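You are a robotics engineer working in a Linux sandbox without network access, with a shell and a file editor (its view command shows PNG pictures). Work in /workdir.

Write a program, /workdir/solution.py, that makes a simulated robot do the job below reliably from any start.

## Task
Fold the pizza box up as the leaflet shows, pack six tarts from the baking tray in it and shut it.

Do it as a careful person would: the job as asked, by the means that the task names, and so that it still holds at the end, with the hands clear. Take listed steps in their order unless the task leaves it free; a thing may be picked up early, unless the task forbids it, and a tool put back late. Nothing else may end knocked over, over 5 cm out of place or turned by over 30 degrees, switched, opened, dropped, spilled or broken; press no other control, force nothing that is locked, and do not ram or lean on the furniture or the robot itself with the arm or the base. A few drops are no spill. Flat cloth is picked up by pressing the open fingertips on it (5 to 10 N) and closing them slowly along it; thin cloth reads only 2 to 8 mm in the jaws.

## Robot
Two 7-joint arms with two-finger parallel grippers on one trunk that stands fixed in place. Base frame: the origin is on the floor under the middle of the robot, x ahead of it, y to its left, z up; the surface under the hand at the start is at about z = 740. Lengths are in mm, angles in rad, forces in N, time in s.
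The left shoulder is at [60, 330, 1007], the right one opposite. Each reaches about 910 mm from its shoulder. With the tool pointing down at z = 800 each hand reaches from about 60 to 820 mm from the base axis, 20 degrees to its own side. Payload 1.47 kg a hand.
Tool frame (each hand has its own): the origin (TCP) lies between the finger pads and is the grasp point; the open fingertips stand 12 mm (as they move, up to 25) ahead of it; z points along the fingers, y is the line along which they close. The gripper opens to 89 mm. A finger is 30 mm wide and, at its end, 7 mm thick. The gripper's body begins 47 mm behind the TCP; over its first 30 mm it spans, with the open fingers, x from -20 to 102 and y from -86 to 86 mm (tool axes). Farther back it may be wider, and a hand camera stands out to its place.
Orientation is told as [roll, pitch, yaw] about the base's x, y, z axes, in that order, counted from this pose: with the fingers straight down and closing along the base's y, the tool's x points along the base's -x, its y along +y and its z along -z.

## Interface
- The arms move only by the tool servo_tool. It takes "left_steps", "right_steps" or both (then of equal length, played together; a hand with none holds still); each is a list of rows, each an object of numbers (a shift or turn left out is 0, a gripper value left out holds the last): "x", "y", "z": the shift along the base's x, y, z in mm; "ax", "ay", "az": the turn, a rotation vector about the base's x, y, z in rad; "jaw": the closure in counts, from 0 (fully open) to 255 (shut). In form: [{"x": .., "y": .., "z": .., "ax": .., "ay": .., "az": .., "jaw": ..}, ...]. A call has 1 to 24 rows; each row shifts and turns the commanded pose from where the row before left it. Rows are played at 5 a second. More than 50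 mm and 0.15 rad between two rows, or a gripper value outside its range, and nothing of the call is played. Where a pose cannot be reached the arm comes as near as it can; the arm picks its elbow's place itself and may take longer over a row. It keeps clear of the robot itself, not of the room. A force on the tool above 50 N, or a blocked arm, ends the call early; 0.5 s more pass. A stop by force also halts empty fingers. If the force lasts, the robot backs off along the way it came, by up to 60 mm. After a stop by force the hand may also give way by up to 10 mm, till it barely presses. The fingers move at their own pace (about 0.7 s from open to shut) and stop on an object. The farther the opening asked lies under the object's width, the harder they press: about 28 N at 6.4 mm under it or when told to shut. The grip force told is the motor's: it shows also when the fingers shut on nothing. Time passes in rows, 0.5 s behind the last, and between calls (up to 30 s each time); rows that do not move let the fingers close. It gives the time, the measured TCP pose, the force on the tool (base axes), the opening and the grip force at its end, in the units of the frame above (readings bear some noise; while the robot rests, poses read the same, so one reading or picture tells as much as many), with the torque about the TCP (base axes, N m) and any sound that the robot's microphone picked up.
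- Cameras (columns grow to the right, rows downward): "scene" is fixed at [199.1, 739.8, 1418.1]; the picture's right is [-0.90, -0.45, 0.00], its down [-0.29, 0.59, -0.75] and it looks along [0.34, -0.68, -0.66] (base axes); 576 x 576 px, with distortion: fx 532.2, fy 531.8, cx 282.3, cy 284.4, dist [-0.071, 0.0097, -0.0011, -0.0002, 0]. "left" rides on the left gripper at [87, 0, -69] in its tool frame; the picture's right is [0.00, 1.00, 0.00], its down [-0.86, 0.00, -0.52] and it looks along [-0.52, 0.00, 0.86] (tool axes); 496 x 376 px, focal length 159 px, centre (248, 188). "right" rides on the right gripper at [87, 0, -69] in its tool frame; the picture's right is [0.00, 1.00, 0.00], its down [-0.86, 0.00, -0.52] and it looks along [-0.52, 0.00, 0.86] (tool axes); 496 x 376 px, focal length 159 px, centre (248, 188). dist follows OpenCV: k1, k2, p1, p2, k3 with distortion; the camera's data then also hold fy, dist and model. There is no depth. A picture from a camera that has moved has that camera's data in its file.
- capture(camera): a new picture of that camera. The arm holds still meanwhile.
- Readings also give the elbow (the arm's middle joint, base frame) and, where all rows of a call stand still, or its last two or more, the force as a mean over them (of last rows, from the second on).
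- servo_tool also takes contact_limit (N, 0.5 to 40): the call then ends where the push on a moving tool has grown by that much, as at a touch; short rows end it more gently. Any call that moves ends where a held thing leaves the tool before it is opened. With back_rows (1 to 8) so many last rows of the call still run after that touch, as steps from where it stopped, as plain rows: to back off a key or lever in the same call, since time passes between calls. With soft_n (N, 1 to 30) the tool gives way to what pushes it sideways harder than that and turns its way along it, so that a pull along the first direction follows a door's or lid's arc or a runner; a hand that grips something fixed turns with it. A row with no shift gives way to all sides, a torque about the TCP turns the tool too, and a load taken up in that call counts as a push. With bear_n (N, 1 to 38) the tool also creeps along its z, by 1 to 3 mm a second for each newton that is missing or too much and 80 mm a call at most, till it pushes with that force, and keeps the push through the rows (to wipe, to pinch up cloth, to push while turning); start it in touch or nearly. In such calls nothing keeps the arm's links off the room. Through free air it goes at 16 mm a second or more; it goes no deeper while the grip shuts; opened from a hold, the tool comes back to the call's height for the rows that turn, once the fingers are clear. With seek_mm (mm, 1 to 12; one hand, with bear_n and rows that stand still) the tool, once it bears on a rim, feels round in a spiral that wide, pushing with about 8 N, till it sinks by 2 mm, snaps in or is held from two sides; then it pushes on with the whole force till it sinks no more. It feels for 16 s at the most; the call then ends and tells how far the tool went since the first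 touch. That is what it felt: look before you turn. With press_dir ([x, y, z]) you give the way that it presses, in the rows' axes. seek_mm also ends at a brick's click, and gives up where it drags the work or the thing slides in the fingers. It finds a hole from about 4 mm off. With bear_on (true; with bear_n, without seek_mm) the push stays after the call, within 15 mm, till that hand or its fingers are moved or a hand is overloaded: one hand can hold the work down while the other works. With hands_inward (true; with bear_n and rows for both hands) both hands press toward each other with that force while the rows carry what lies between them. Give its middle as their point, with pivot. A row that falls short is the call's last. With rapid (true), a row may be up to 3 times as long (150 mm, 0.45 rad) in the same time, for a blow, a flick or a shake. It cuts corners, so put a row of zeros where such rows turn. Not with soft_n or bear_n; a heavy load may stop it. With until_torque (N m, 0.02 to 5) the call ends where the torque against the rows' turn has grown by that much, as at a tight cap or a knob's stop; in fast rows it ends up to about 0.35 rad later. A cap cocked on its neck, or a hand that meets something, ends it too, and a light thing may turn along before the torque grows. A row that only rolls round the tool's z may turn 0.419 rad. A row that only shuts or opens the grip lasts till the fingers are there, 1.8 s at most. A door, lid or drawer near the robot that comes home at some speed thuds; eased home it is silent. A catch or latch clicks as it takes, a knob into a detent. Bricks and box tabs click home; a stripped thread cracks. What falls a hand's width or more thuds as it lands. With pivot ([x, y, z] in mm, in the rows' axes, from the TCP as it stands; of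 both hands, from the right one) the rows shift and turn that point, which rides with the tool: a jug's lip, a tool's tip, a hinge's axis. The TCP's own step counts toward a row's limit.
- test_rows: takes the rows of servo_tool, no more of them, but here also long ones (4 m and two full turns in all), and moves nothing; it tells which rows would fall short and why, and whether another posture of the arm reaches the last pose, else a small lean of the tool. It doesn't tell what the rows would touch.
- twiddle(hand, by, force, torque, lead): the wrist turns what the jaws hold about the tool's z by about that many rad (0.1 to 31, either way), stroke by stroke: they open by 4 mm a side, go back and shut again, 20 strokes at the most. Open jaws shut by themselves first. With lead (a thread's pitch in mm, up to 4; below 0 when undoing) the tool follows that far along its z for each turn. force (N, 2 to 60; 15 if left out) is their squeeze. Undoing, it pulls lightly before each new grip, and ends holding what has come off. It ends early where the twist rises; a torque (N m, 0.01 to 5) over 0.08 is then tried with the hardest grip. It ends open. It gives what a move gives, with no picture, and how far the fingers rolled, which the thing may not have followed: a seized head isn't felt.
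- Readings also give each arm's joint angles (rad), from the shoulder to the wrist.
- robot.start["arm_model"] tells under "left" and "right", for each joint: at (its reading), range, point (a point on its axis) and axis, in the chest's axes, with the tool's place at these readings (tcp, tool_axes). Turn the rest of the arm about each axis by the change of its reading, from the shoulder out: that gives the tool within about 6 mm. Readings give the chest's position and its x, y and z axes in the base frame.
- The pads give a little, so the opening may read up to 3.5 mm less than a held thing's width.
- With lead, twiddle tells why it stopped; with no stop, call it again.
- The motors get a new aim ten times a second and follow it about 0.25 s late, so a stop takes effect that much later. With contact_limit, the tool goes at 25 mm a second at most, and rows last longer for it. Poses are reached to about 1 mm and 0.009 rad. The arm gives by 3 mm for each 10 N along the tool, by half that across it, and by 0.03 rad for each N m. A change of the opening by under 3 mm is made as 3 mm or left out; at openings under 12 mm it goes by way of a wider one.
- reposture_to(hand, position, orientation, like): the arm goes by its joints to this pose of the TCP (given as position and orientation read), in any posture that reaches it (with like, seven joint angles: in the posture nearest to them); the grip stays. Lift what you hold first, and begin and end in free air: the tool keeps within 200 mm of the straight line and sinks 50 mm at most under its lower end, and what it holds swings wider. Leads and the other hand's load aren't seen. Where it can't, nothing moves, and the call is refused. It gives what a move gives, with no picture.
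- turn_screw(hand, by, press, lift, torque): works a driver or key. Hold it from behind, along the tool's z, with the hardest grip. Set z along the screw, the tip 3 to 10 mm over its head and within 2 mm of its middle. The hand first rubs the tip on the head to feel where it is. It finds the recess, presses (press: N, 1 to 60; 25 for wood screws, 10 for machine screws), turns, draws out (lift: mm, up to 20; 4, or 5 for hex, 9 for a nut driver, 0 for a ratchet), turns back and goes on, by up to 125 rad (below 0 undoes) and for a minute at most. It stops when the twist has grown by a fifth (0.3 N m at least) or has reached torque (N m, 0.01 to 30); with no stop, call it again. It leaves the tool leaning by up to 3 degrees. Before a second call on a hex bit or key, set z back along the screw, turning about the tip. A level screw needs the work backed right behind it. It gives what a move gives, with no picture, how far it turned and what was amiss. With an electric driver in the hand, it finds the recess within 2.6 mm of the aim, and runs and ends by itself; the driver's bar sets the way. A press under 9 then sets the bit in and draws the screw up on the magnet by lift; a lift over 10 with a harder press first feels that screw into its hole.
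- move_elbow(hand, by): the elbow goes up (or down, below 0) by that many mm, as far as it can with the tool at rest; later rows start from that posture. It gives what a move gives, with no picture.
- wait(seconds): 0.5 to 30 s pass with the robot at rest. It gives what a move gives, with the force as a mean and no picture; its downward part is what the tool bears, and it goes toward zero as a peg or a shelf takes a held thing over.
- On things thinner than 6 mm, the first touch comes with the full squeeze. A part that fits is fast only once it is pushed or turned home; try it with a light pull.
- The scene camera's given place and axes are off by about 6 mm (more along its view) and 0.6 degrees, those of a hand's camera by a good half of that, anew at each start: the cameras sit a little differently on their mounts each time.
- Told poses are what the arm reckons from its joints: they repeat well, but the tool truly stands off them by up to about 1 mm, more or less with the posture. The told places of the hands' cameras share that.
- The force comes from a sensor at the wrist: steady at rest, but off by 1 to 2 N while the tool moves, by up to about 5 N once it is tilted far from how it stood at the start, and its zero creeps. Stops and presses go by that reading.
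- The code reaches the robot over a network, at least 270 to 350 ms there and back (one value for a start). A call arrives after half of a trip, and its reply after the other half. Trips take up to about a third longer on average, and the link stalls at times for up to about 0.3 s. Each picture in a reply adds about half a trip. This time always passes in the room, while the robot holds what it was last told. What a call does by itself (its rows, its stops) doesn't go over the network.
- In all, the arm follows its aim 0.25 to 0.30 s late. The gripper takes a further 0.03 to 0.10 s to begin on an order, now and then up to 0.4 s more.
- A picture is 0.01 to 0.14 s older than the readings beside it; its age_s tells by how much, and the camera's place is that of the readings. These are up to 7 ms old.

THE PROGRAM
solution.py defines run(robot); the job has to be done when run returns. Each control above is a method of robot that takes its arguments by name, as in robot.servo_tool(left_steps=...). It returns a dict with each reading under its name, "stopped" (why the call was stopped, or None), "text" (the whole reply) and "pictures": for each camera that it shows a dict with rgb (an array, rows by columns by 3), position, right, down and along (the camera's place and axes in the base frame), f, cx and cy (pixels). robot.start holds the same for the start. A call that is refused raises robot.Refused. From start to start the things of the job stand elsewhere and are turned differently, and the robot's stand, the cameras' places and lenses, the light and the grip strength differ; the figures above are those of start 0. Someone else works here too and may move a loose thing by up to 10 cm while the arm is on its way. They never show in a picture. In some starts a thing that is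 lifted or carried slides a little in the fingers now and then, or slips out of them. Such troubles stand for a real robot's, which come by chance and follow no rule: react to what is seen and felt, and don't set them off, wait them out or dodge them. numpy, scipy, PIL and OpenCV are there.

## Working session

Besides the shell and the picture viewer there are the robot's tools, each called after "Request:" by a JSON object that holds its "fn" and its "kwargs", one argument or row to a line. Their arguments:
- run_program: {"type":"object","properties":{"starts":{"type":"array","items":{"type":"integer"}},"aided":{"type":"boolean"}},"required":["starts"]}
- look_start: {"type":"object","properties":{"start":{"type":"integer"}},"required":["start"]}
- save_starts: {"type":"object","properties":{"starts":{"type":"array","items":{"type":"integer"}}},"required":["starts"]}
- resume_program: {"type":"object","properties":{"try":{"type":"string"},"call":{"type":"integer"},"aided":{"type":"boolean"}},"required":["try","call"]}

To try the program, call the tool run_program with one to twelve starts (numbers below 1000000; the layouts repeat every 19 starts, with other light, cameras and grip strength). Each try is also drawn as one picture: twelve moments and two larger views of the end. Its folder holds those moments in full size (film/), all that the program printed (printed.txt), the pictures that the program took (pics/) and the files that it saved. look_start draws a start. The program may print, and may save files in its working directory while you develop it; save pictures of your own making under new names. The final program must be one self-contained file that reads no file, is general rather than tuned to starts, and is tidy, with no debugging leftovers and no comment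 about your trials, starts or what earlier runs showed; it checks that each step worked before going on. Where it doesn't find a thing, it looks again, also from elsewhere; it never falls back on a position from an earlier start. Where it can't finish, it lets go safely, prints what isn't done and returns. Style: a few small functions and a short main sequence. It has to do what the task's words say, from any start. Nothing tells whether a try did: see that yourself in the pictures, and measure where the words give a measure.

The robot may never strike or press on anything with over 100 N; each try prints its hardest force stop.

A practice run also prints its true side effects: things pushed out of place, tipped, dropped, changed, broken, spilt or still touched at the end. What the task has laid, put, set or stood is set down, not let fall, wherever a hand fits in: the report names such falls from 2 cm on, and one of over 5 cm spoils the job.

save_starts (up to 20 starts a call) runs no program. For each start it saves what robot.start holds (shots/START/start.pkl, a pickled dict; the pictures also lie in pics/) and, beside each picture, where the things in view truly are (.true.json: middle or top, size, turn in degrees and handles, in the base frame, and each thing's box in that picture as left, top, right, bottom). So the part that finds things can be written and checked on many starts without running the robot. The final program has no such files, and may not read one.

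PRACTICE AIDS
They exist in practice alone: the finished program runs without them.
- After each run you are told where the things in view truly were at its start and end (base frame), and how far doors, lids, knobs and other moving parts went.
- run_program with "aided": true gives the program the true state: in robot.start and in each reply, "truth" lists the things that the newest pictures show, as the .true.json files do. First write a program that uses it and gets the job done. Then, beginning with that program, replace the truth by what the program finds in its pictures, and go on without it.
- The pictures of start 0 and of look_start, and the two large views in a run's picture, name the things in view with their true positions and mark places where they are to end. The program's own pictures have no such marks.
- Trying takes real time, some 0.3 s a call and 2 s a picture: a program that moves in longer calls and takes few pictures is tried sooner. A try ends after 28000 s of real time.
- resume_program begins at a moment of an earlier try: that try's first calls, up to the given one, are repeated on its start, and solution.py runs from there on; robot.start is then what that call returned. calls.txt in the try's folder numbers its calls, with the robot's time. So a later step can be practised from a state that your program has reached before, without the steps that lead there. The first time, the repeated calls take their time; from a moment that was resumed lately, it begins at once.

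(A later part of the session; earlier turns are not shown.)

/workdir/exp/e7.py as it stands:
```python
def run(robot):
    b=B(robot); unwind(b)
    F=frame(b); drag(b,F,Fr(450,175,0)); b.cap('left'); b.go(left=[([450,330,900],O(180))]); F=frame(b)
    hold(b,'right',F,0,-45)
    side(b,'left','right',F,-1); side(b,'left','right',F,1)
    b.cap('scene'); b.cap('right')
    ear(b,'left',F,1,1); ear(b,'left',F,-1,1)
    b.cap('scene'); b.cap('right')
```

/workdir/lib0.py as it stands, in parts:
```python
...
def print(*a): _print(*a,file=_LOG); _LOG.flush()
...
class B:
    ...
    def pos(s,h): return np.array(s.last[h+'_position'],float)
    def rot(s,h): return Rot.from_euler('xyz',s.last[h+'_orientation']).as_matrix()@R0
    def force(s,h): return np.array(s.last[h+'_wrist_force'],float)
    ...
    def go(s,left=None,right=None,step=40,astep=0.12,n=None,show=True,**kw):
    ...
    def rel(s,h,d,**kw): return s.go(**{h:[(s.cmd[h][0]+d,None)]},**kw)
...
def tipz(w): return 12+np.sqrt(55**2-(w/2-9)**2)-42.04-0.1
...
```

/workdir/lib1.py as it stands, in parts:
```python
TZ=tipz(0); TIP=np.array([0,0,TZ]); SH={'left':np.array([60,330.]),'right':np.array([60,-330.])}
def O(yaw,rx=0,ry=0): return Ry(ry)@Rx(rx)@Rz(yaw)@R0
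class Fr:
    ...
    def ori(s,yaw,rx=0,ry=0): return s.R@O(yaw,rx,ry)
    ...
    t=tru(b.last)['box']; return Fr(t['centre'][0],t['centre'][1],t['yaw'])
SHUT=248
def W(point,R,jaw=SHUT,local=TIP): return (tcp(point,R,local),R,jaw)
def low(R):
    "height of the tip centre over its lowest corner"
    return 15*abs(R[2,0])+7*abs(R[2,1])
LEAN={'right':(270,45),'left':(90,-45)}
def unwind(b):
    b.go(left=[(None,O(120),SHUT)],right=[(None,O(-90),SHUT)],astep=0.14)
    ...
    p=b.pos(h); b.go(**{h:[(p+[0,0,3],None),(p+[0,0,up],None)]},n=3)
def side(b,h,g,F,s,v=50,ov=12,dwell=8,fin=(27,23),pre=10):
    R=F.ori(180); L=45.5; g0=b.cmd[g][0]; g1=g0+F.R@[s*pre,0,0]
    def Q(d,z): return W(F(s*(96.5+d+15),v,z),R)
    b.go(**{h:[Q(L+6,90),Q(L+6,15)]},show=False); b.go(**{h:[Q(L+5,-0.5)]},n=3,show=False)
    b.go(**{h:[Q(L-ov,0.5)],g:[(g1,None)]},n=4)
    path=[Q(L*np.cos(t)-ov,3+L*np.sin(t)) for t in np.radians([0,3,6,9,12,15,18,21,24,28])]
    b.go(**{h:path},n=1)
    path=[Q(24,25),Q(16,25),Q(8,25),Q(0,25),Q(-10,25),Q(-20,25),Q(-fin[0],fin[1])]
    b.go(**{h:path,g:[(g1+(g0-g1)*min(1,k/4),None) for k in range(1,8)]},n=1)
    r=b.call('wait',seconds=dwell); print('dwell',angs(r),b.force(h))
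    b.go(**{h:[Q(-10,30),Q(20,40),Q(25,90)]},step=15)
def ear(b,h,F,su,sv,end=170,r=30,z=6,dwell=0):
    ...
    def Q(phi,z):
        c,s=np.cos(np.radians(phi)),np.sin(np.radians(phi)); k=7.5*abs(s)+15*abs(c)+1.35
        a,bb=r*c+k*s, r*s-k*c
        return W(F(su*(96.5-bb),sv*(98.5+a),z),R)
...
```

Request:
{"fn": "run_program", "kwargs": {
  "starts": [0],
  "aided": true
}}

```text
start 0: the program ran to its end; ended at 88 s after 35 calls; force stops 0; side effects: pizza box is still touched; picture: runs/021_start0/film.png
truly, at the start (base frame, mm): pizza box middle [590.0, 131.0, 741.0], turned 0.0 degrees; tart middle [659.0, -205.0, 754.0], turned 14.0 degrees; pizza box inside top [590.0, 132.0, 743.0], turned 0.0 degrees; tart middle [661.0, -122.0, 754.0], turned -43.0 degrees; tart middle [493.0, -118.0, 754.0], turned 89.0 degrees; tart middle [577.0, -120.0, 754.0], turned -157.0 degrees; tart middle [491.0, -201.0, 754.0], turned 146.0 degrees; tart middle [575.0, -203.0, 754.0], turned -100.0 degrees; pizza box left side middle [471.0, 130.0, 741.0], turned to 0.0 degrees (shut 90.0, open 0.0); baking tray middle [576.0, -162.0, 744.0], turned 89.0 degrees; pizza box left front ear middle [472.0, 3.0, 741.0], turned to -0.0 degrees (shut 90.0, open 0.0); pizza box left back ear middle [471.0, 254.0, 741.0], turned to 0.0 degrees (shut 90.0, open 0.0); rinse arm middle [655.0, -360.0, 762.0], turned 0.0 degrees; wash nozzle middle [545.0, -515.0, 764.0], turned -90.0 degrees; wash arm middle [655.0, -435.0, 764.0], turned 0.0 degrees; pizza box front wall middle [591.0, 6.0, 741.0], turned to -0.0 degrees (shut 90.0, open 0.0)
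truly, at the end (base frame, mm): pizza box middle [540.0, 149.0, 741.0], turned 0.0 degrees; pizza box inside top [540.0, 151.0, 743.0], turned 0.0 degrees; tart middle [661.0, -122.0, 754.0], turned -43.0 degrees; tart middle [493.0, -118.0, 754.0], turned 89.0 degrees; tart middle [577.0, -120.0, 754.0], turned -157.0 degrees; pizza box front wall middle [539.0, 25.0, 742.0], turned to 0.4 degrees (shut 90.0, open 0.0); pizza box wall top middle [539.0, -1.0, 742.0], turned to 0.0 degrees (shut 90.0, open 0.0); pizza box left back ear middle [422.0, 273.0, 742.0], turned to 0.5 degrees (shut 90.0, open 0.0); pizza box inner wall middle [538.0, -27.0, 742.0], turned to 0.0 degrees (shut 90.0, open 0.0); pizza box right front ear middle [658.0, 21.0, 742.0], turned to 0.1 degrees (shut 90.0, open 0.0); pizza box back wall middle [540.0, 273.0, 741.0], turned to 0.0 degrees (shut 90.0, open 0.0); pizza box right side middle [659.0, 148.0, 742.0], turned to 0.3 degrees (shut 90.0, open 0.0); pizza box left front ear middle [420.0, 23.0, 742.0], turned to 0.0 degrees (shut 90.0, open 0.0); pizza box left side middle [420.0, 150.0, 742.0], turned to 0.2 degrees (shut 90.0, open 0.0); pizza box left lid wing middle [432.0, 396.0, 742.0], turned to 0.8 degrees (shut 90.0, open 0.0); pizza box lid middle [541.0, 392.0, 742.0], turned to -0.0 degrees (shut 90.0, open 0.0)
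truly, parts that move: pizza box left side turns from 90 (shut) to 0 (open) degrees: 0 at the start, 0 to 0.3 on the way, 0.2 at the end; pizza box left front ear turns from 90 (shut) to 0 (open) degrees: -0 at the start, -0 to -0 on the way, 0 at the end; pizza box left back ear turns from 90 (shut) to 0 (open) degrees: 0 at the start, 0 to 0.5 on the way, 0.5 at the end; pizza box front wall turns from 90 (shut) to 0 (open) degrees: -0 at the start, -0 to 0.4 on the way, 0.4 at the end; pizza box lid turns from 90 (shut) to 0 (open) degrees: 0 at the start, 0 to 0 on the way, -0 at the end; pizza box wall top turns from 90 (shut) to 0 (open) degrees: 0 at the start, 0 to 0 on the way, 0 at the end; pizza box back wall turns from 90 (shut) to 0 (open) degrees: -0 at the start, -0 to -0 on the way, 0 at the end; pizza box inner wall turns from 90 (shut) to 0 (open) degrees: 0 at the start, 0 to 0 on the way, 0 at the end
```

```bash
cd /workdir; ./lg; ./mont - 3 1.2
```

```text
/workdir/runs/021_start0
1 l [ 445.8  125.5 1049.4] e [ 0.3 -0.2  0.2] F [ 0.3  0.1 -0.1] w 2.9 q 0.6 -0.1 -0.1 2.0 -0.0 1.3 -0.6   box 590 131 741 y0 t0 |
1 r [ 427.9 -294.9 1000. ] e [0.1 0.1 0.1] F [ 0.1  0.1 -0.1] w 1.3 q 0.9 -0.5 -0.7 2.3 -0.3 1.2 -1.2   box 590 131 741 y0 t0 |
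2 l [590.3 318.5 807.8] e [0.3 0.4 0.1] F [ 0.  -0.1  0.1] w 2.9 q 0.1 0.6 -0.4 1.8 1.0 1.3 -2.4   box 590 131 741 y0 t0 |
2 r [588.5  43.7 806.7] e [-1.5 -0.2 -1. ] F [-0.2 -0.4  0.6] w 1.3 q 0.8 0.7 -0.5 1.7 1.5 1.0 -2.1   box 590 131 741 y0 t0 |
3 l [592.2 318.2 770. ] e [2.2 0.1 7.6] F [-1.4 -0.4 12.9] w 0.0 q 0.0 0.7 -0.3 1.8 1.1 1.2 -2.5   box 591 131 741 y0 t0 |
3 r [590.6  43.6 770. ] e [ 0.6 -0.3  7.6] F [-5.4 -3.8 14.3] w 0.0 q 0.8 0.8 -0.5 1.7 1.5 1.0 -2.2   box 591 131 741 y0 t0 |
4 l [520.3 343.4 770.7] e [0. 0. 0.] F [-1.4  0.3  2.5] w 0.0 q 0.0 0.6 -0.4 2.0 1.0 1.2 -2.6 stopped in row 8 (left hand): the held thing left the tool; the commanded pose is now the measured one  box 540 151 742 y2 t0 |LW=0.9
4 r [521.4  65.7 770.9] e [0. 0. 0.] F [-0.3 -0.7  2.3] w 2.0 q 0.9 0.7 -0.4 1.9 1.6 0.8 -2.3 stopped in row 8 (left hand): the held thing left the tool; the commanded pose is now the measured one  box 540 151 742 y2 t0 |LW=0.9
5 l [422.2 370.4 866.8] e [ 0.2 -0.5 -0.9] F [0.2 0.  0.1] w 2.0 q 0.0 0.1 -0.5 2.3 0.8 1.3 -2.5   box 540 151 742 y2 t0 |LW=0.9
5 r [421.9  95.7 867.1] e [-0.1 -1.  -0.6] F [-0.3 -0.2  0.6] w 2.0 q 1.1 0.3 -0.4 2.2 1.5 0.6 -2.0   box 540 151 742 y2 t0 |LW=0.9
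6 cap left box 540 151 742 y2 t0 |LW=0.9
7 l [451.5 329.3 900.8] e [ 1.5 -0.7  0.8] F [-0.1  0.2 -0.2] w 2.0 q -0.1 -0.2 0.1 2.4 0.0 0.9 -0.0   box 540 151 742 y2 t0 |LW=0.9
9 r [541.6  86.9 769.8] e [ 2.4  0.6 11. ] F [-2.8 -1.6 16.3] w 0.0 q 0.9 0.8 -0.4 1.8 1.6 0.9 -2.2   box 540 151 741 y2 t0 |
10 r [541.4  86.6 769.6] e [ 5.6  3.1 20. ] F [-2.1 -0.6 27.5] w 0.0 q 0.9 0.7 -0.4 1.8 1.6 0.9 -2.2   box 540 151 741 y2 t0 |
11 r [541.4  86.3 769.6] e [ 8.3  4.8 26.4] F [-1.7 -1.  36. ] w 0.0 q 0.9 0.7 -0.4 1.8 1.6 0.9 -2.2   box 540 151 741 y2 t0 |
14 l [385.9 195.1 764.5] e [-7.4 -0.8 -0.1] F [-16.9  -0.1   9.9] w 0.0 q 0.1 0.1 0.3 2.7 -0.1 0.4 0.5   box 542 149 741 y0 t0 |
14 r [539.9  83.8 769.5] e [16.8  2.6 26.3] F [13.6  3.4 29.3] w 0.0 q 0.9 0.7 -0.4 1.8 1.6 0.9 -2.3   box 542 149 741 y0 t0 |
15 l [400.1 195.1 788.2] e [0. 0. 0.] F [ 0.2  0.4 -0.1] w 2.0 q 0.1 0.0 0.3 2.6 -0.0 0.5 0.4 stopped in row 10 (left hand): the held thing left the tool; the commanded pose is now the measured one  box 542 149 741 y-1 t0 |
16 l [454.2 198.5 786.7] e [ 0.4  0.5 -0.4] F [ 0.3 -0.1  0.2] w 2.0 q 0.0 0.2 0.3 2.4 -0.1 0.5 0.4   box 546 150 741 y0 t0 |
16 r [549.2  83.9 770.4] e [16.1  2.4 27.2] F [-1.6 -0.1  3.7] w 2.0 q 0.9 0.7 -0.4 1.8 1.6 0.9 -2.3   box 546 150 741 y0 t0 |
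dwell box 546 150 741 y0 t0 | [ 0.4 -0.1  0.1]
18 l [401.4 196.6 853.6] e [-0.4  0.4 -0.5] F [ 0.4 -0.1 -0.1] w 2.0 q 0.1 -0.2 0.3 2.6 0.1 0.7 0.4   box 546 150 741 y0 t0 |
21 l [685.1 206.6 766.9] e [0. 0. 0.] F [0.6 0.2 1.1] w 0.0 q 0.1 0.8 0.2 1.5 -0.2 0.9 0.3 stopped in row 4 (left hand): the held thing left the tool; the commanded pose is now the measured one  box 547 150 741 y0 t0 |RB=0.4
21 r [559.1  84.3 770.5] e [0. 0. 0.] F [-0.8  0.4  1.9] w 2.0 q 0.8 0.8 -0.4 1.7 1.6 0.9 -2.2 stopped in row 4 (left hand): the held thing left the tool; the commanded pose is now the measured one  box 547 150 741 y0 t0 |RB=0.4
22 l [682.5 206.  770.2] e [0. 0. 0.] F [0.4 0.2 0. ] w 0.0 q 0.1 0.8 0.2 1.5 -0.2 0.9 0.3 stopped in row 3 (left hand): the held thing left the tool; the commanded pose is now the measured one  box 547 150 741 y0 t0 |RB=0.4
23 l [623.1 203.8 788. ] e [ 0.4 -0.1  0.9] F [ 0.   0.4 -0.1] w 2.0 q 0.1 0.6 0.2 1.8 -0.1 0.8 0.4   box 541 149 741 y0 t0 |FW=0.4 RB=0.8
23 r [549.3  82.2 769.3] e [16.2  0.7 26.1] F [10.7 -0.7 29.9] w 0.0 q 0.8 0.7 -0.3 1.8 1.7 0.8 -2.3   box 541 149 741 y0 t0 |FW=0.4 RB=0.8
dwell box 540 149 741 y0 t0 |FW=0.4 RB=0.8 [0.1 0.4 0. ]
25 l [674.6 205.2 854.5] e [-0.1 -0.5  0.4] F [ 0.1  0.3 -0.2] w 2.0 q 0.1 0.6 0.2 1.5 -0.1 1.0 0.3   box 540 149 741 y0 t0 |FW=0.4 RB=0.8
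26 cap scene box 540 149 741 y0 t0 |FW=0.4 RB=0.8
27 cap right box 540 149 741 y0 t0 |FW=0.4 RB=0.8
29 l [611.2 225.1 770.4] e [-0.4 -0.4  0.3] F [0.2 0.5 0.1] w 2.0 q 0.0 0.6 0.2 1.9 -0.1 0.7 0.3   box 540 149 741 y0 t0 |FW=0.4 RB=0.8 RW=0.6
30 l [610.9 277.3 844.3] e [-0.1 -0.6  0.2] F [-0.1  0.3  0. ] w 2.0 q -0.0 0.4 0.2 1.9 -0.1 0.9 0.2   box 540 149 741 y0 t0 |FW=0.4 RB=0.7 RW=0.6
32 l [463.4 220.5 770.6] e [-0.   0.1  0.5] F [0.1 0.3 0.1] w 2.0 q 0.1 0.2 0.2 2.4 -0.1 0.5 0.4   box 540 149 741 y0 t0 |FW=0.4 LB=0.5 LW=0.8
33 l [459.8 272.1 844.5] e [-0.5 -0.5  0.4] F [ 0.3  0.4 -0.1] w 2.0 q -0.0 -0.0 0.2 2.5 0.0 0.7 0.2   box 540 149 741 y0 t0 |FW=0.4 LB=0.5 LW=0.8
34 cap scene box 540 149 741 y0 t0 |FW=0.4 LB=0.5 LW=0.8
35 cap right box 540 149 741 y0 t0 |FW=0.4 LB=0.5 LW=0.8
```

```bash
cd /workdir; python3 - <<'EOF'
s=open('lib1.py').read()
s=s.replace("SHUT=248","SHUT=230").replace("TZ=tipz(0)","TZ=tipz(8.7)").replace("7*abs(R[2,1])","10.5*abs(R[2,1])").replace("k=7.5*abs(s)","k=11*abs(s)")
s=s.replace("v=50,ov=12","v=0,ov=12").replace("def Q(d,z): return W(F(s*(96.5+d+15),v,z),R)","def Q(d,z,dv=0): return W(F(s*(96.5+d+15),v+dv,z),R)")
s=s.replace("path=[Q(24,25),Q(16,25),Q(8,25),Q(0,25),Q(-10,25),Q(-20,25),Q(-fin[0],fin[1])]","path=[Q(24,25),Q(16,25),Q(8,25,10),Q(0,25,25),Q(-10,25,40),Q(-20,25,50),Q(-fin[0],fin[1],55)]")
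s=s.replace("[Q(-10,30),Q(20,40),Q(25,90)]","[Q(-10,30,55),Q(20,40,55),Q(25,90,55)]")
open('lib1.py','w').write(s)
EOF
sed -i "s/hold(b,'right',F,0,-45)/hold(b,'right',F,15,-35)/" exp/e7.py
cat lib0.py lib1.py exp/e7.py > solution.py
```

```text
(no output)
```

Request:
{"fn": "run_program", "kwargs": {
  "starts": [0],
  "aided": true
}}

```text
start 0: the program ran to its end; ended at 89 s after 35 calls; force stops 1, the hardest at 50 N; side effects: pizza box is still touched; picture: runs/022_start0/film.png
truly, at the start (base frame, mm): pizza box middle [590.0, 131.0, 741.0], turned 0.0 degrees; tart middle [659.0, -205.0, 754.0], turned 14.0 degrees; pizza box inside top [590.0, 132.0, 743.0], turned 0.0 degrees; tart middle [661.0, -122.0, 754.0], turned -43.0 degrees; tart middle [493.0, -118.0, 754.0], turned 89.0 degrees; tart middle [577.0, -120.0, 754.0], turned -157.0 degrees; tart middle [491.0, -201.0, 754.0], turned 146.0 degrees; tart middle [575.0, -203.0, 754.0], turned -100.0 degrees; pizza box left side middle [471.0, 130.0, 741.0], turned to 0.0 degrees (shut 90.0, open 0.0); baking tray middle [576.0, -162.0, 744.0], turned 89.0 degrees; pizza box left front ear middle [472.0, 3.0, 741.0], turned to -0.0 degrees (shut 90.0, open 0.0); pizza box left back ear middle [471.0, 254.0, 741.0], turned to 0.0 degrees (shut 90.0, open 0.0); rinse arm middle [655.0, -360.0, 762.0], turned 0.0 degrees; wash nozzle middle [545.0, -515.0, 764.0], turned -90.0 degrees; wash arm middle [655.0, -435.0, 764.0], turned 0.0 degrees; pizza box front wall middle [591.0, 6.0, 741.0], turned to -0.0 degrees (shut 90.0, open 0.0)
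truly, at the end (base frame, mm): pizza box middle [496.0, 175.0, 741.0], turned 3.0 degrees; pizza box inside top [496.0, 177.0, 743.0], turned 3.0 degrees; tart middle [661.0, -122.0, 754.0], turned -43.0 degrees; tart middle [493.0, -118.0, 754.0], turned 89.0 degrees; tart middle [577.0, -120.0, 754.0], turned -157.0 degrees; pizza box front wall middle [502.0, 51.0, 742.0], turned to 0.6 degrees (shut 90.0, open 0.0); pizza box wall top middle [503.0, 25.0, 742.0], turned to -0.0 degrees (shut 90.0, open 0.0); pizza box left back ear middle [371.0, 293.0, 743.0], turned to -0.3 degrees (shut 90.0, open 0.0); pizza box right side middle [615.0, 181.0, 741.0], turned to 0.0 degrees (shut 90.0, open 0.0); pizza box inner wall middle [505.0, 0.0, 742.0], turned to -0.0 degrees (shut 90.0, open 0.0); pizza box right front ear middle [621.0, 54.0, 742.0], turned to 0.4 degrees (shut 90.0, open 0.0); pizza box back wall middle [490.0, 299.0, 741.0], turned to 0.0 degrees (shut 90.0, open 0.0); pizza box left side middle [377.0, 169.0, 743.0], turned to 4.7 degrees (shut 90.0, open 0.0); pizza box left front ear middle [384.0, 42.0, 743.0], turned to 0.2 degrees (shut 90.0, open 0.0); pizza box left lid wing middle [374.0, 416.0, 742.0], turned to 1.1 degrees (shut 90.0, open 0.0); pizza box lid middle [484.0, 418.0, 741.0], turned to -0.0 degrees (shut 90.0, open 0.0)
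truly, parts that move: pizza box left side turns from 90 (shut) to 0 (open) degrees: 0 at the start, 0 to 23.1 on the way, 4.7 at the end; pizza box left front ear turns from 90 (shut) to 0 (open) degrees: -0 at the start, -0 to 0.2 on the way, 0.2 at the end; pizza box left back ear turns from 90 (shut) to 0 (open) degrees: 0 at the start, -0.3 to 0 on the way, -0.3 at the end; pizza box front wall turns from 90 (shut) to 0 (open) degrees: -0 at the start, -0 to 0.6 on the way, 0.6 at the end; pizza box lid turns from 90 (shut) to 0 (open) degrees: 0 at the start, 0 to 0.1 on the way, -0 at the end; pizza box back wall turns from 90 (shut) to 0 (open) degrees: -0 at the start, -0.1 to -0 on the way, 0 at the end; pizza box wall top turns from 90 (shut) to 0 (open) degrees: 0 at the start, 0 to 0 on the way, -0 at the end; pizza box inner wall turns from 90 (shut) to 0 (open) degrees: 0 at the start, 0 to 0 on the way, -0 at the end
```

```bash
cd /workdir; ./lg; ./mont - 3 1.2
```

```text
/workdir/runs/022_start0
1 l [ 445.7  125.3 1049.4] e [ 0.2 -0.4  0.2] F [ 0.4  0.2 -0.1] w 8.8 q 0.6 -0.1 -0.1 2.0 -0.0 1.3 -0.6   box 590 131 741 y0 t0 |
1 r [ 427.9 -294.7 1000. ] e [0.1 0.3 0.1] F [ 0.2  0.  -0.1] w 9.2 q 0.9 -0.5 -0.7 2.3 -0.3 1.2 -1.2   box 590 131 741 y0 t0 |
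2 l [590.3 318.5 807.9] e [ 0.3  0.1 -0.1] F [-0.1  0.   0.2] w 8.8 q 0.1 0.6 -0.4 1.8 1.0 1.3 -2.4   box 590 131 741 y0 t0 |
2 r [588.6  44.1 808.1] e [-1.4  0.5  0.1] F [-0.2 -0.4  0.6] w 9.2 q 0.8 0.7 -0.5 1.7 1.4 1.0 -2.1   box 590 131 741 y0 t0 |
3 l [591.6 318.5 770.4] e [1.6 0.1 7.7] F [-4.8  0.  15. ] w 9.2 q 0.0 0.7 -0.3 1.8 1.1 1.3 -2.5   box 591 131 741 y0 t0 |
3 r [590.7  44.5 770.3] e [0.7 0.9 7.6] F [-2.3 -1.2 11.3] w 1.3 q 0.8 0.8 -0.4 1.7 1.5 1.0 -2.2   box 591 131 741 y0 t0 |
4 l [428.9 372.7 770.5] e [6.9 1.5 7.8] F [ 6.5 -0.6 15.7] w 8.8 q -0.0 0.4 -0.5 2.3 1.0 1.2 -2.8   box 495 176 741 y5 t0 |LW=1.2
4 r [427.9  95.1 770.5] e [ 5.9 -1.3  7.8] F [ 3.4 -4.3 12.3] w 8.5 q 1.1 0.5 -0.4 2.1 1.8 0.7 -2.4   box 495 176 741 y5 t0 |LW=1.2
5 l [422.1 371.8 867.6] e [ 0.1  0.6 -0.4] F [-0.1 -0.3 -0.1] w 7.6 q 0.0 0.1 -0.5 2.3 0.7 1.3 -2.5   box 492 177 741 y6 t0 |LW=1.2
5 r [421.3  96.7 868.8] e [-0.7  0.3  0.8] F [ 0.  -0.2  0.4] w 7.9 q 1.1 0.3 -0.4 2.2 1.5 0.6 -2.0   box 492 177 741 y6 t0 |LW=1.2
6 cap left box 492 177 741 y6 t0 |LW=1.2
7 l [451.1 330.6 899.6] e [ 1.1  0.6 -0.4] F [0.3 0.1 0.2] w 7.6 q -0.1 -0.2 0.1 2.4 0.0 0.9 -0.0   box 492 177 741 y6 t0 |
9 r [510.9 125.7 770.2] e [ 1.3  2.2 11. ] F [-2.5 -1.5 16. ] w 7.9 q 0.9 0.8 -0.4 1.8 1.5 0.9 -2.2   box 492 177 741 y6 t0 |
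10 r [510.7 125.4 770. ] e [ 4.2  4.8 20. ] F [-1.7 -0.3 26.6] w 7.9 q 0.9 0.7 -0.4 1.8 1.6 0.9 -2.2   box 492 177 741 y6 t0 |
11 r [510.3 125.3 770. ] e [ 6.4  6.7 26.9] F [-1.2 -0.8 35.3] w 7.9 q 0.9 0.7 -0.3 1.8 1.6 0.9 -2.2   box 492 177 741 y6 t0 |
14 l [336.7 161.6 765.2] e [-11.1  -0.2   0. ] F [-24.6  -3.8  17.3] w 7.6 q 0.1 -0.0 0.5 2.8 0.0 0.4 0.6   box 492 177 741 y6 t0 |
14 r [507.2 125.1 769.7] e [13.2  7.6 26.6] F [11.9  7.  27.7] w 10.1 q 0.9 0.7 -0.3 1.8 1.6 0.8 -2.3   box 492 177 741 y6 t0 |
15 l [342.6 164.3 782.7] e [-10.5   1.9  -6.3] F [-17.1  -1.3   0. ] w 7.6 q 0.1 -0.1 0.4 2.7 0.1 0.5 0.6   box 494 176 741 y5 t0 |LS=23.1
16 l [345.7 165.7 783.8] e [0. 0. 0.] F [0.6 0.4 0.2] w 7.6 q 0.1 -0.1 0.4 2.7 0.1 0.5 0.6 stopped in row 3 (right hand): the force on the tool passed its limit at 50 N (the readings are from after the stop); the commanded pose is now the measured one  box 499 176 741 y3 t0 |FW=0.6 LS=5.6 RF=0.4 RS=0.5
16 r [509.7 123.1 770.9] e [0. 0. 0.] F [ 0.2 -0.5  1.9] w 7.9 q 0.9 0.7 -0.3 1.8 1.6 0.8 -2.3 stopped in row 3 (right hand): the force on the tool passed its limit at 50 N (the readings are from after the stop); the commanded pose is now the measured one  box 499 176 741 y3 t0 |FW=0.6 LS=5.6 RF=0.4 RS=0.5
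dwell box 499 176 741 y3 t0 |FW=0.6 LS=5.6 RF=0.4 RS=0.5 [0.2 0.2 0.2]
18 l [350.9 217.9 854.8] e [0.4 0.5 0.1] F [0.3 0.1 0. ] w 7.6 q 0.1 -0.4 0.3 2.8 0.2 0.8 0.3   box 499 176 741 y3 t0 |FW=0.6 LS=5.6 RF=0.4 RS=0.5
21 l [638.9 193.  767.6] e [2.7 0.8 2.4] F [1.8 0.7 3.4] w 7.6 q 0.1 0.7 0.2 1.7 -0.2 0.8 0.5   box 499 176 741 y3 t0 |FW=0.6 LS=5.6 RF=0.4
21 r [518.3 124.8 770.9] e [-1.3  0.7  0. ] F [-2.3 -0.3  3.5] w 8.5 q 0.9 0.7 -0.3 1.8 1.6 0.8 -2.2   box 499 176 741 y3 t0 |FW=0.6 LS=5.6 RF=0.4
22 l [631.8 191.8 788.3] e [ 0.9  0.2 -0.7] F [ 0.2  0.2 -0.2] w 7.6 q 0.1 0.6 0.2 1.7 -0.2 0.8 0.5   box 499 176 741 y3 t0 |FW=0.6 LS=5.6 RF=0.4
23 l [570.9 241.6 787.1] e [ 0.6  1.1 -0.6] F [0.1 0.2 0.1] w 7.6 q -0.0 0.4 0.2 2.0 -0.1 0.7 0.4   box 496 175 741 y3 t0 |FW=0.6 LS=5.6 RF=0.4
23 r [510.1 123.  770.7] e [ 0.4 -0.1 -0.2] F [ 1.  -0.6  3.8] w 7.6 q 0.9 0.7 -0.3 1.8 1.6 0.8 -2.3   box 496 175 741 y3 t0 |FW=0.6 LS=5.6 RF=0.4
dwell box 496 175 741 y3 t0 |FW=0.6 LS=5.6 RF=0.4 [0.2 0.3 0.3]
25 l [622.9 246.4 853.9] e [ 0.9  0.4 -0.8] F [0.2 0.5 0.1] w 7.6 q -0.0 0.5 0.2 1.8 -0.1 0.9 0.3   box 496 175 741 y3 t0 |FW=0.6 LS=5.6 RF=0.4
26 cap scene box 496 175 741 y3 t0 |FW=0.6 LS=5.6 RF=0.4
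27 cap right box 496 175 741 y3 t0 |FW=0.6 LS=5.6 RF=0.4
29 l [557.7 256.6 770.3] e [ 0.1  0.2 -0.4] F [0.1 0.2 0.2] w 7.6 q -0.1 0.4 0.2 2.1 -0.2 0.6 0.4   box 496 175 741 y3 t0 |FW=0.6 LS=5.6 RF=0.4
30 l [555.2 311.1 844. ] e [ 0.1 -0.4 -0.7] F [0.2 0.3 0.2] w 7.6 q -0.2 0.3 0.2 2.1 -0.1 0.8 0.2   box 496 175 741 y3 t0 |FW=0.6 LS=5.6 RF=0.4
32 l [412.  241.3 769.6] e [ 0.7  0.3 -1.1] F [0.1 0.1 0. ] w 7.6 q -0.1 0.1 0.3 2.6 -0.1 0.4 0.4   box 496 175 741 y3 t0 |FW=0.6 LS=4.7 RF=0.4
33 l [402.4 295.6 844.8] e [0.  0.1 0.1] F [0.2 0.3 0. ] w 7.6 q -0.2 -0.2 0.3 2.7 0.1 0.7 0.1   box 496 175 741 y3 t0 |FW=0.6 LS=4.7 RF=0.4
34 cap scene box 496 175 741 y3 t0 |FW=0.6 LS=4.7 LW=1.1 RF=0.4
35 cap right box 496 175 741 y3 t0 |FW=0.6 LS=4.7 LW=1.1 RF=0.4
```

```bash
cd /workdir; cat > exp/e10.py <<'EOF'
def run(robot):
    b=B(robot); F=Fr(492,177,6); h='left'; g='right'; s=-1; L=45.5; ov=12
    R=F.ori(180)
    def Q(d,z,dv=0): return W(F(s*(96.5+d+15),dv,z),R)
    t=np.radians(28); b.cmd['left']=(Q(L*np.cos(t)-ov,3+L*np.sin(t))[0],R)
    b.cmd['right']=(np.array([507.2,125.1,769.7])-[13.2,7.6,26.6],F.ori(270,45))
    for th,ov in ((32,12),(36,11),(40,10),(45,9),(50,8),(55,7)):
        t=np.radians(th); b.go(left=[Q(L*np.cos(t)-ov,min(3+L*np.sin(t),33))],n=1); print(b.force(g))
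    for k in range(4): b.rel(g,F.R@[2.5,0,0]); print(b.force(h))
    for a in ((12,30),(4,28,10),(-4,26,25),(-12,25,40),(-20,25,50),(-27,23,55),(-30,21,55)):
        b.go(left=[Q(*a)],n=1); print(b.force(g))
EOF
cat lib0.py lib1.py exp/e10.py > solution.py
```

```text
(no output)
```

Request:
{"fn": "resume_program", "kwargs": {
  "try": "022_start0",
  "call": 15,
  "aided": true
}}

```text
start 0: the program ran to its end; ended at 53 s after 17 calls; force stops 1, the hardest at 50 N; side effects: pizza box is still touched; picture: runs/023_start0/film.png
truly, at the start (base frame, mm): pizza box middle [590.0, 131.0, 741.0], turned 0.0 degrees; tart middle [659.0, -205.0, 754.0], turned 14.0 degrees; pizza box inside top [590.0, 132.0, 743.0], turned 0.0 degrees; tart middle [661.0, -122.0, 754.0], turned -43.0 degrees; tart middle [493.0, -118.0, 754.0], turned 89.0 degrees; tart middle [577.0, -120.0, 754.0], turned -157.0 degrees; tart middle [491.0, -201.0, 754.0], turned 146.0 degrees; tart middle [575.0, -203.0, 754.0], turned -100.0 degrees; pizza box left side middle [471.0, 130.0, 741.0], turned to 0.0 degrees (shut 90.0, open 0.0); baking tray middle [576.0, -162.0, 744.0], turned 89.0 degrees; pizza box left front ear middle [472.0, 3.0, 741.0], turned to -0.0 degrees (shut 90.0, open 0.0); pizza box left back ear middle [471.0, 254.0, 741.0], turned to 0.0 degrees (shut 90.0, open 0.0); rinse arm middle [655.0, -360.0, 762.0], turned 0.0 degrees; wash nozzle middle [545.0, -515.0, 764.0], turned -90.0 degrees; wash arm middle [655.0, -435.0, 764.0], turned 0.0 degrees; pizza box front wall middle [591.0, 6.0, 741.0], turned to -0.0 degrees (shut 90.0, open 0.0)
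truly, at the end (base frame, mm): pizza box middle [500.0, 176.0, 741.0], turned 4.0 degrees; tart middle [659.0, -205.0, 754.0], turned 14.0 degrees; pizza box inside top [500.0, 178.0, 743.0], turned 4.0 degrees; tart middle [661.0, -122.0, 754.0], turned -43.0 degrees; tart middle [493.0, -118.0, 754.0], turned 89.0 degrees; tart middle [577.0, -120.0, 754.0], turned -157.0 degrees; tart middle [491.0, -201.0, 754.0], turned 146.0 degrees; tart middle [575.0, -203.0, 754.0], turned -100.0 degrees; pizza box left side middle [384.0, 169.0, 751.0], turned to 25.7 degrees (shut 90.0, open 0.0); pizza box front wall middle [508.0, 52.0, 742.0], turned to 0.1 degrees (shut 90.0, open 0.0); pizza box left back ear middle [376.0, 292.0, 751.0], turned to 0.0 degrees (shut 90.0, open 0.0); pizza box wall top middle [510.0, 26.0, 742.0], turned to 0.0 degrees (shut 90.0, open 0.0); pizza box back wall middle [492.0, 300.0, 741.0], turned to 0.0 degrees (shut 90.0, open 0.0); pizza box inner wall middle [511.0, 1.0, 742.0], turned to 0.0 degrees (shut 90.0, open 0.0); pizza box right side middle [619.0, 184.0, 742.0], turned to 0.3 degrees (shut 90.0, open 0.0); pizza box right front ear middle [627.0, 57.0, 742.0], turned to 0.2 degrees (shut 90.0, open 0.0)
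truly, parts that move: pizza box left side turns from 90 (shut) to 0 (open) degrees: 0 at the start, 0 to 50.9 on the way, 25.7 at the end; pizza box left front ear turns from 90 (shut) to 0 (open) degrees: -0 at the start, -0 to 0.2 on the way, 0.2 at the end; pizza box left back ear turns from 90 (shut) to 0 (open) degrees: 0 at the start, 0 to 0 on the way, 0 at the end; pizza box front wall turns from 90 (shut) to 0 (open) degrees: -0 at the start, -0 to 0.2 on the way, 0.1 at the end; pizza box lid turns from 90 (shut) to 0 (open) degrees: 0 at the start, 0 to 0.1 on the way, 0 at the end; pizza box back wall turns from 90 (shut) to 0 (open) degrees: -0 at the start, -0.1 to -0 on the way, 0 at the end; pizza box wall top turns from 90 (shut) to 0 (open) degrees: 0 at the start, 0 to 0 on the way, 0 at the end; pizza box inner wall turns from 90 (shut) to 0 (open) degrees: 0 at the start, 0 to 0 on the way, 0 at the end
```

```bash
cd /workdir; ./lg
```

```text
/workdir/runs/023_start0
1 l [344.6 164.4 786.9] e [-10.1   1.8  -4.9] F [-17.2  -0.5   1.9] w 7.6 q 0.1 -0.1 0.4 2.7 0.1 0.5 0.6   box 494 176 741 y5 t0 |LS=28.6
[11.   5.3 28.6]
2 l [346.3 164.7 790. ] e [-9.1  2.1 -4.4] F [-17.4  -1.4   4. ] w 7.6 q 0.1 -0.1 0.4 2.7 0.1 0.5 0.6   box 494 176 741 y4 t0 |LS=33.4
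[11.1  5.4 28.6]
3 l [348.9 164.9 794. ] e [-7.5  2.2 -2.9] F [-15.7   0.3   5.2] w 7.6 q 0.1 -0.1 0.4 2.7 0.1 0.5 0.5   box 494 176 741 y4 t0 |LS=39.9
[11.   5.3 28.9]
4 l [350.5 165.1 795.6] e [-7.6  2.2 -2.1] F [-16.7  -0.5   6.9] w 7.6 q 0.1 -0.1 0.4 2.7 0.1 0.5 0.5   box 495 176 741 y4 t0 |LS=42.6
[10.9  5.3 28.7]
5 l [351.  165.1 796. ] e [-9.   2.  -1.7] F [-20.4   1.4  10.6] w 7.9 q 0.1 -0.1 0.4 2.7 0.1 0.5 0.5   box 495 176 741 y4 t0 |LS=43.3
[11.1  5.5 28.4]
6 l [352.7 165.  797.5] e [-9.4  1.7 -0.2] F [-23.    0.4  15. ] w 7.9 q 0.1 -0.1 0.4 2.7 0.1 0.6 0.5   box 495 176 741 y4 t0 |LS=46.2
[11.4  5.4 28.6]
7 r [508.3 123.6 769.7] e [11.8  5.8 26.6] F [ 8.8  4.1 29.9] w 10.1 q 0.9 0.7 -0.3 1.8 1.6 0.8 -2.3   box 495 176 741 y4 t0 |LS=47.3
[-22.3   0.6  15.1]
8 r [509.  123.8 769.8] e [10.   5.8 26.7] F [ 3.6  1.1 32.4] w 9.5 q 0.9 0.7 -0.3 1.8 1.6 0.8 -2.3   box 495 176 741 y4 t0 |LS=47.9
[-21.4   0.6  14.8]
9 r [509.5 123.9 769.9] e [ 8.   5.6 26.8] F [-0.3 -1.6 34.5] w 8.8 q 0.9 0.7 -0.3 1.8 1.6 0.8 -2.2   box 495 176 741 y4 t0 |LS=50.8
[-17.7   0.5  12.8]
10 r [510.6 124.2 769.9] e [ 6.7  5.7 26.8] F [-2.9 -3.2 35.5] w 8.5 q 0.9 0.7 -0.3 1.8 1.6 0.9 -2.2   box 496 176 741 y4 t0 |LS=50.9
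[-16.    0.5  11.8]
11 l [357.4 165.5 797.8] e [0. 0. 0.] F [1.  0.1 0.5] w 7.6 q 0.1 -0.1 0.4 2.7 0.1 0.5 0.5 stopped in row 1 (left hand): the force on the tool passed its limit at 50 N (the readings are from after the stop); the commanded pose is now the measured one  box 501 176 741 y4 t0 |LS=25.7
[-0.3 -1.5  3.8]
12 l [376.4 174.6 792.3] e [ 0.3 -0.3 -0.4] F [0.8 0.1 0.5] w 7.6 q 0.1 -0.0 0.4 2.7 0.0 0.5 0.5   box 500 176 741 y4 t0 |LS=25.7
[ 0.8 -0.9  3.4]
13 l [382.3 190.4 790.3] e [-0.2 -0.2 -0.4] F [0.3 0.1 0. ] w 7.6 q 0.0 -0.0 0.4 2.7 0.0 0.5 0.5   box 500 176 741 y4 t0 |LS=25.7
[ 0.5 -0.9  3.9]
14 l [389.2 206.  789.3] e [ 0.3 -0.4 -0.4] F [0.5 0.  0. ] w 7.6 q 0.0 -0.0 0.3 2.7 0.0 0.5 0.5   box 500 176 741 y4 t0 |LS=25.7
[ 0.3 -1.3  3.9]
15 l [395.7 217.  789.5] e [-0.1 -0.2 -0.2] F [ 0.3  0.2 -0.1] w 7.6 q -0.0 -0.0 0.3 2.7 0.0 0.5 0.4   box 500 176 741 y4 t0 |LS=25.7
[ 0.5 -1.   3.8]
16 l [402.3 222.5 787.5] e [ 0.1 -0.4 -0.2] F [0.3 0.  0.1] w 7.6 q -0.0 0.0 0.3 2.6 -0.0 0.5 0.4   box 500 176 741 y4 t0 |LS=25.7
[ 0.6 -1.1  4.2]
17 l [405.2 223.  785.7] e [ 0.  -0.2  0. ] F [0.3 0.2 0.1] w 7.6 q -0.0 0.0 0.3 2.6 -0.0 0.5 0.4   box 500 176 741 y4 t0 |LS=25.7
[ 0.5 -0.7  3.8]
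```

```bash
cd /workdir; cat > exp/e11.py <<'EOF'
import pickle
def run(robot):
    b=B(robot); unwind(b); D=[]
    for h,xy,R in (('left',[330,200],O(180)),('left',[380,400],O(270)),('left',[560,560],O(180)),('left',[390,250],O(90,-45)),
                   ('right',[400,-50],O(180)),('right',[380,-250],O(270)),('right',[400,100],O(270,45)),('right',[740,-80],O(270,0,-25))):
        p=np.r_[xy,740+low(R)]
        if h=='right' and not any(d['h']=='right' for d in D): b.go(left=[([400,450,1000],O(180))])
        b.go(**{h:[(np.r_[b.cmd[h][0][:2],900],None),W(np.r_[xy,880],R),W(p+[0,0,10],R)]},show=False); r0=b.last
        for d in ([0,0,-6],[-4,0,-10],[-8,0,-10],[-4,3,-10],[-4,-3,-10],[0,0,-8],[-2,0,-3]):
            r=b.go(**{h:[W(p+d,R)]},n=3)
            D.append(dict(h=h,cmd=b.cmd[h],pos=b.pos(h),rot=b.rot(h),F=b.force(h)-r0[h+'_wrist_force'],T=np.array(r[h+'_wrist_torque'])-r0[h+'_wrist_torque'],q=r[h+'_joint angles'],stop=r['stopped']))
        b.go(**{h:[W(p+[0,0,60],R)]},n=4,show=False)
    pickle.dump((D,robot.start['arm_model']),open('comp.pkl','wb'))
EOF
cat lib0.py lib1.py exp/e11.py > solution.py
```

```text
(no output)
```

Request:
{"fn": "run_program", "kwargs": {
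  "starts": [0]
}}

```text
start 0: the program ran to its end; ended at 139 s after 74 calls; force stops 2, the hardest at 50 N; side effects: none; picture: runs/024_start0/film.png
truly, at the start (base frame, mm): pizza box middle [590.0, 131.0, 741.0], turned 0.0 degrees; tart middle [659.0, -205.0, 754.0], turned 14.0 degrees; pizza box inside top [590.0, 132.0, 743.0], turned 0.0 degrees; tart middle [661.0, -122.0, 754.0], turned -43.0 degrees; tart middle [493.0, -118.0, 754.0], turned 89.0 degrees; tart middle [577.0, -120.0, 754.0], turned -157.0 degrees; tart middle [491.0, -201.0, 754.0], turned 146.0 degrees; tart middle [575.0, -203.0, 754.0], turned -100.0 degrees; pizza box left side middle [471.0, 130.0, 741.0], turned to 0.0 degrees (shut 90.0, open 0.0); baking tray middle [576.0, -162.0, 744.0], turned 89.0 degrees; pizza box left front ear middle [472.0, 3.0, 741.0], turned to -0.0 degrees (shut 90.0, open 0.0); pizza box left back ear middle [471.0, 254.0, 741.0], turned to 0.0 degrees (shut 90.0, open 0.0); rinse arm middle [655.0, -360.0, 762.0], turned 0.0 degrees; wash nozzle middle [545.0, -515.0, 764.0], turned -90.0 degrees; wash arm middle [655.0, -435.0, 764.0], turned 0.0 degrees; pizza box front wall middle [591.0, 6.0, 741.0], turned to -0.0 degrees (shut 90.0, open 0.0)
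truly, at the end (base frame, mm): pizza box middle [590.0, 131.0, 741.0], turned 0.0 degrees; tart middle [659.0, -205.0, 754.0], turned 14.0 degrees; pizza box inside top [590.0, 132.0, 743.0], turned 0.0 degrees; tart middle [661.0, -122.0, 754.0], turned -43.0 degrees; tart middle [493.0, -118.0, 754.0], turned 89.0 degrees; tart middle [577.0, -120.0, 754.0], turned -157.0 degrees; tart middle [491.0, -201.0, 754.0], turned 146.0 degrees; tart middle [575.0, -203.0, 754.0], turned -100.0 degrees; pizza box right front ear middle [710.0, 4.0, 741.0], turned to -0.0 degrees (shut 90.0, open 0.0); pizza box inner wall middle [591.0, -45.0, 741.0], turned to 0.0 degrees (shut 90.0, open 0.0); pizza box wall top middle [591.0, -20.0, 741.0], turned to 0.0 degrees (shut 90.0, open 0.0); pizza box front wall middle [591.0, 6.0, 741.0], turned to -0.0 degrees (shut 90.0, open 0.0); baking tray middle [576.0, -162.0, 744.0], turned 89.0 degrees; pizza box right side middle [709.0, 131.0, 741.0], turned to 0.0 degrees (shut 90.0, open 0.0); pizza box leaflet middle [853.0, 140.0, 873.0], turned -98.0 degrees; pizza box left lid wing middle [480.0, 376.0, 741.0], turned to 0.0 degrees (shut 90.0, open 0.0)
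truly, parts that move: pizza box left side turns from 90 (shut) to 0 (open) degrees: 0 at the start, 0 to 0 on the way, 0 at the end; pizza box left front ear turns from 90 (shut) to 0 (open) degrees: -0 at the start, -0 to -0 on the way, -0 at the end; pizza box left back ear turns from 90 (shut) to 0 (open) degrees: 0 at the start, 0 to 0 on the way, 0 at the end; pizza box front wall turns from 90 (shut) to 0 (open) degrees: -0 at the start, -0 to -0 on the way, -0 at the end; pizza box left lid wing turns from 90 (shut) to 0 (open) degrees: 0 at the start, 0 to 0 on the way, 0 at the end; pizza box back wall turns from 90 (shut) to 0 (open) degrees: -0 at the start, -0 to -0 on the way, -0 at the end; pizza box lid turns from 90 (shut) to 0 (open) degrees: 0 at the start, 0 to 0 on the way, 0 at the end; pizza box lid flap turns from 90 (shut) to 0 (open) degrees: 0 at the start, 0 to 0 on the way, 0 at the end
```

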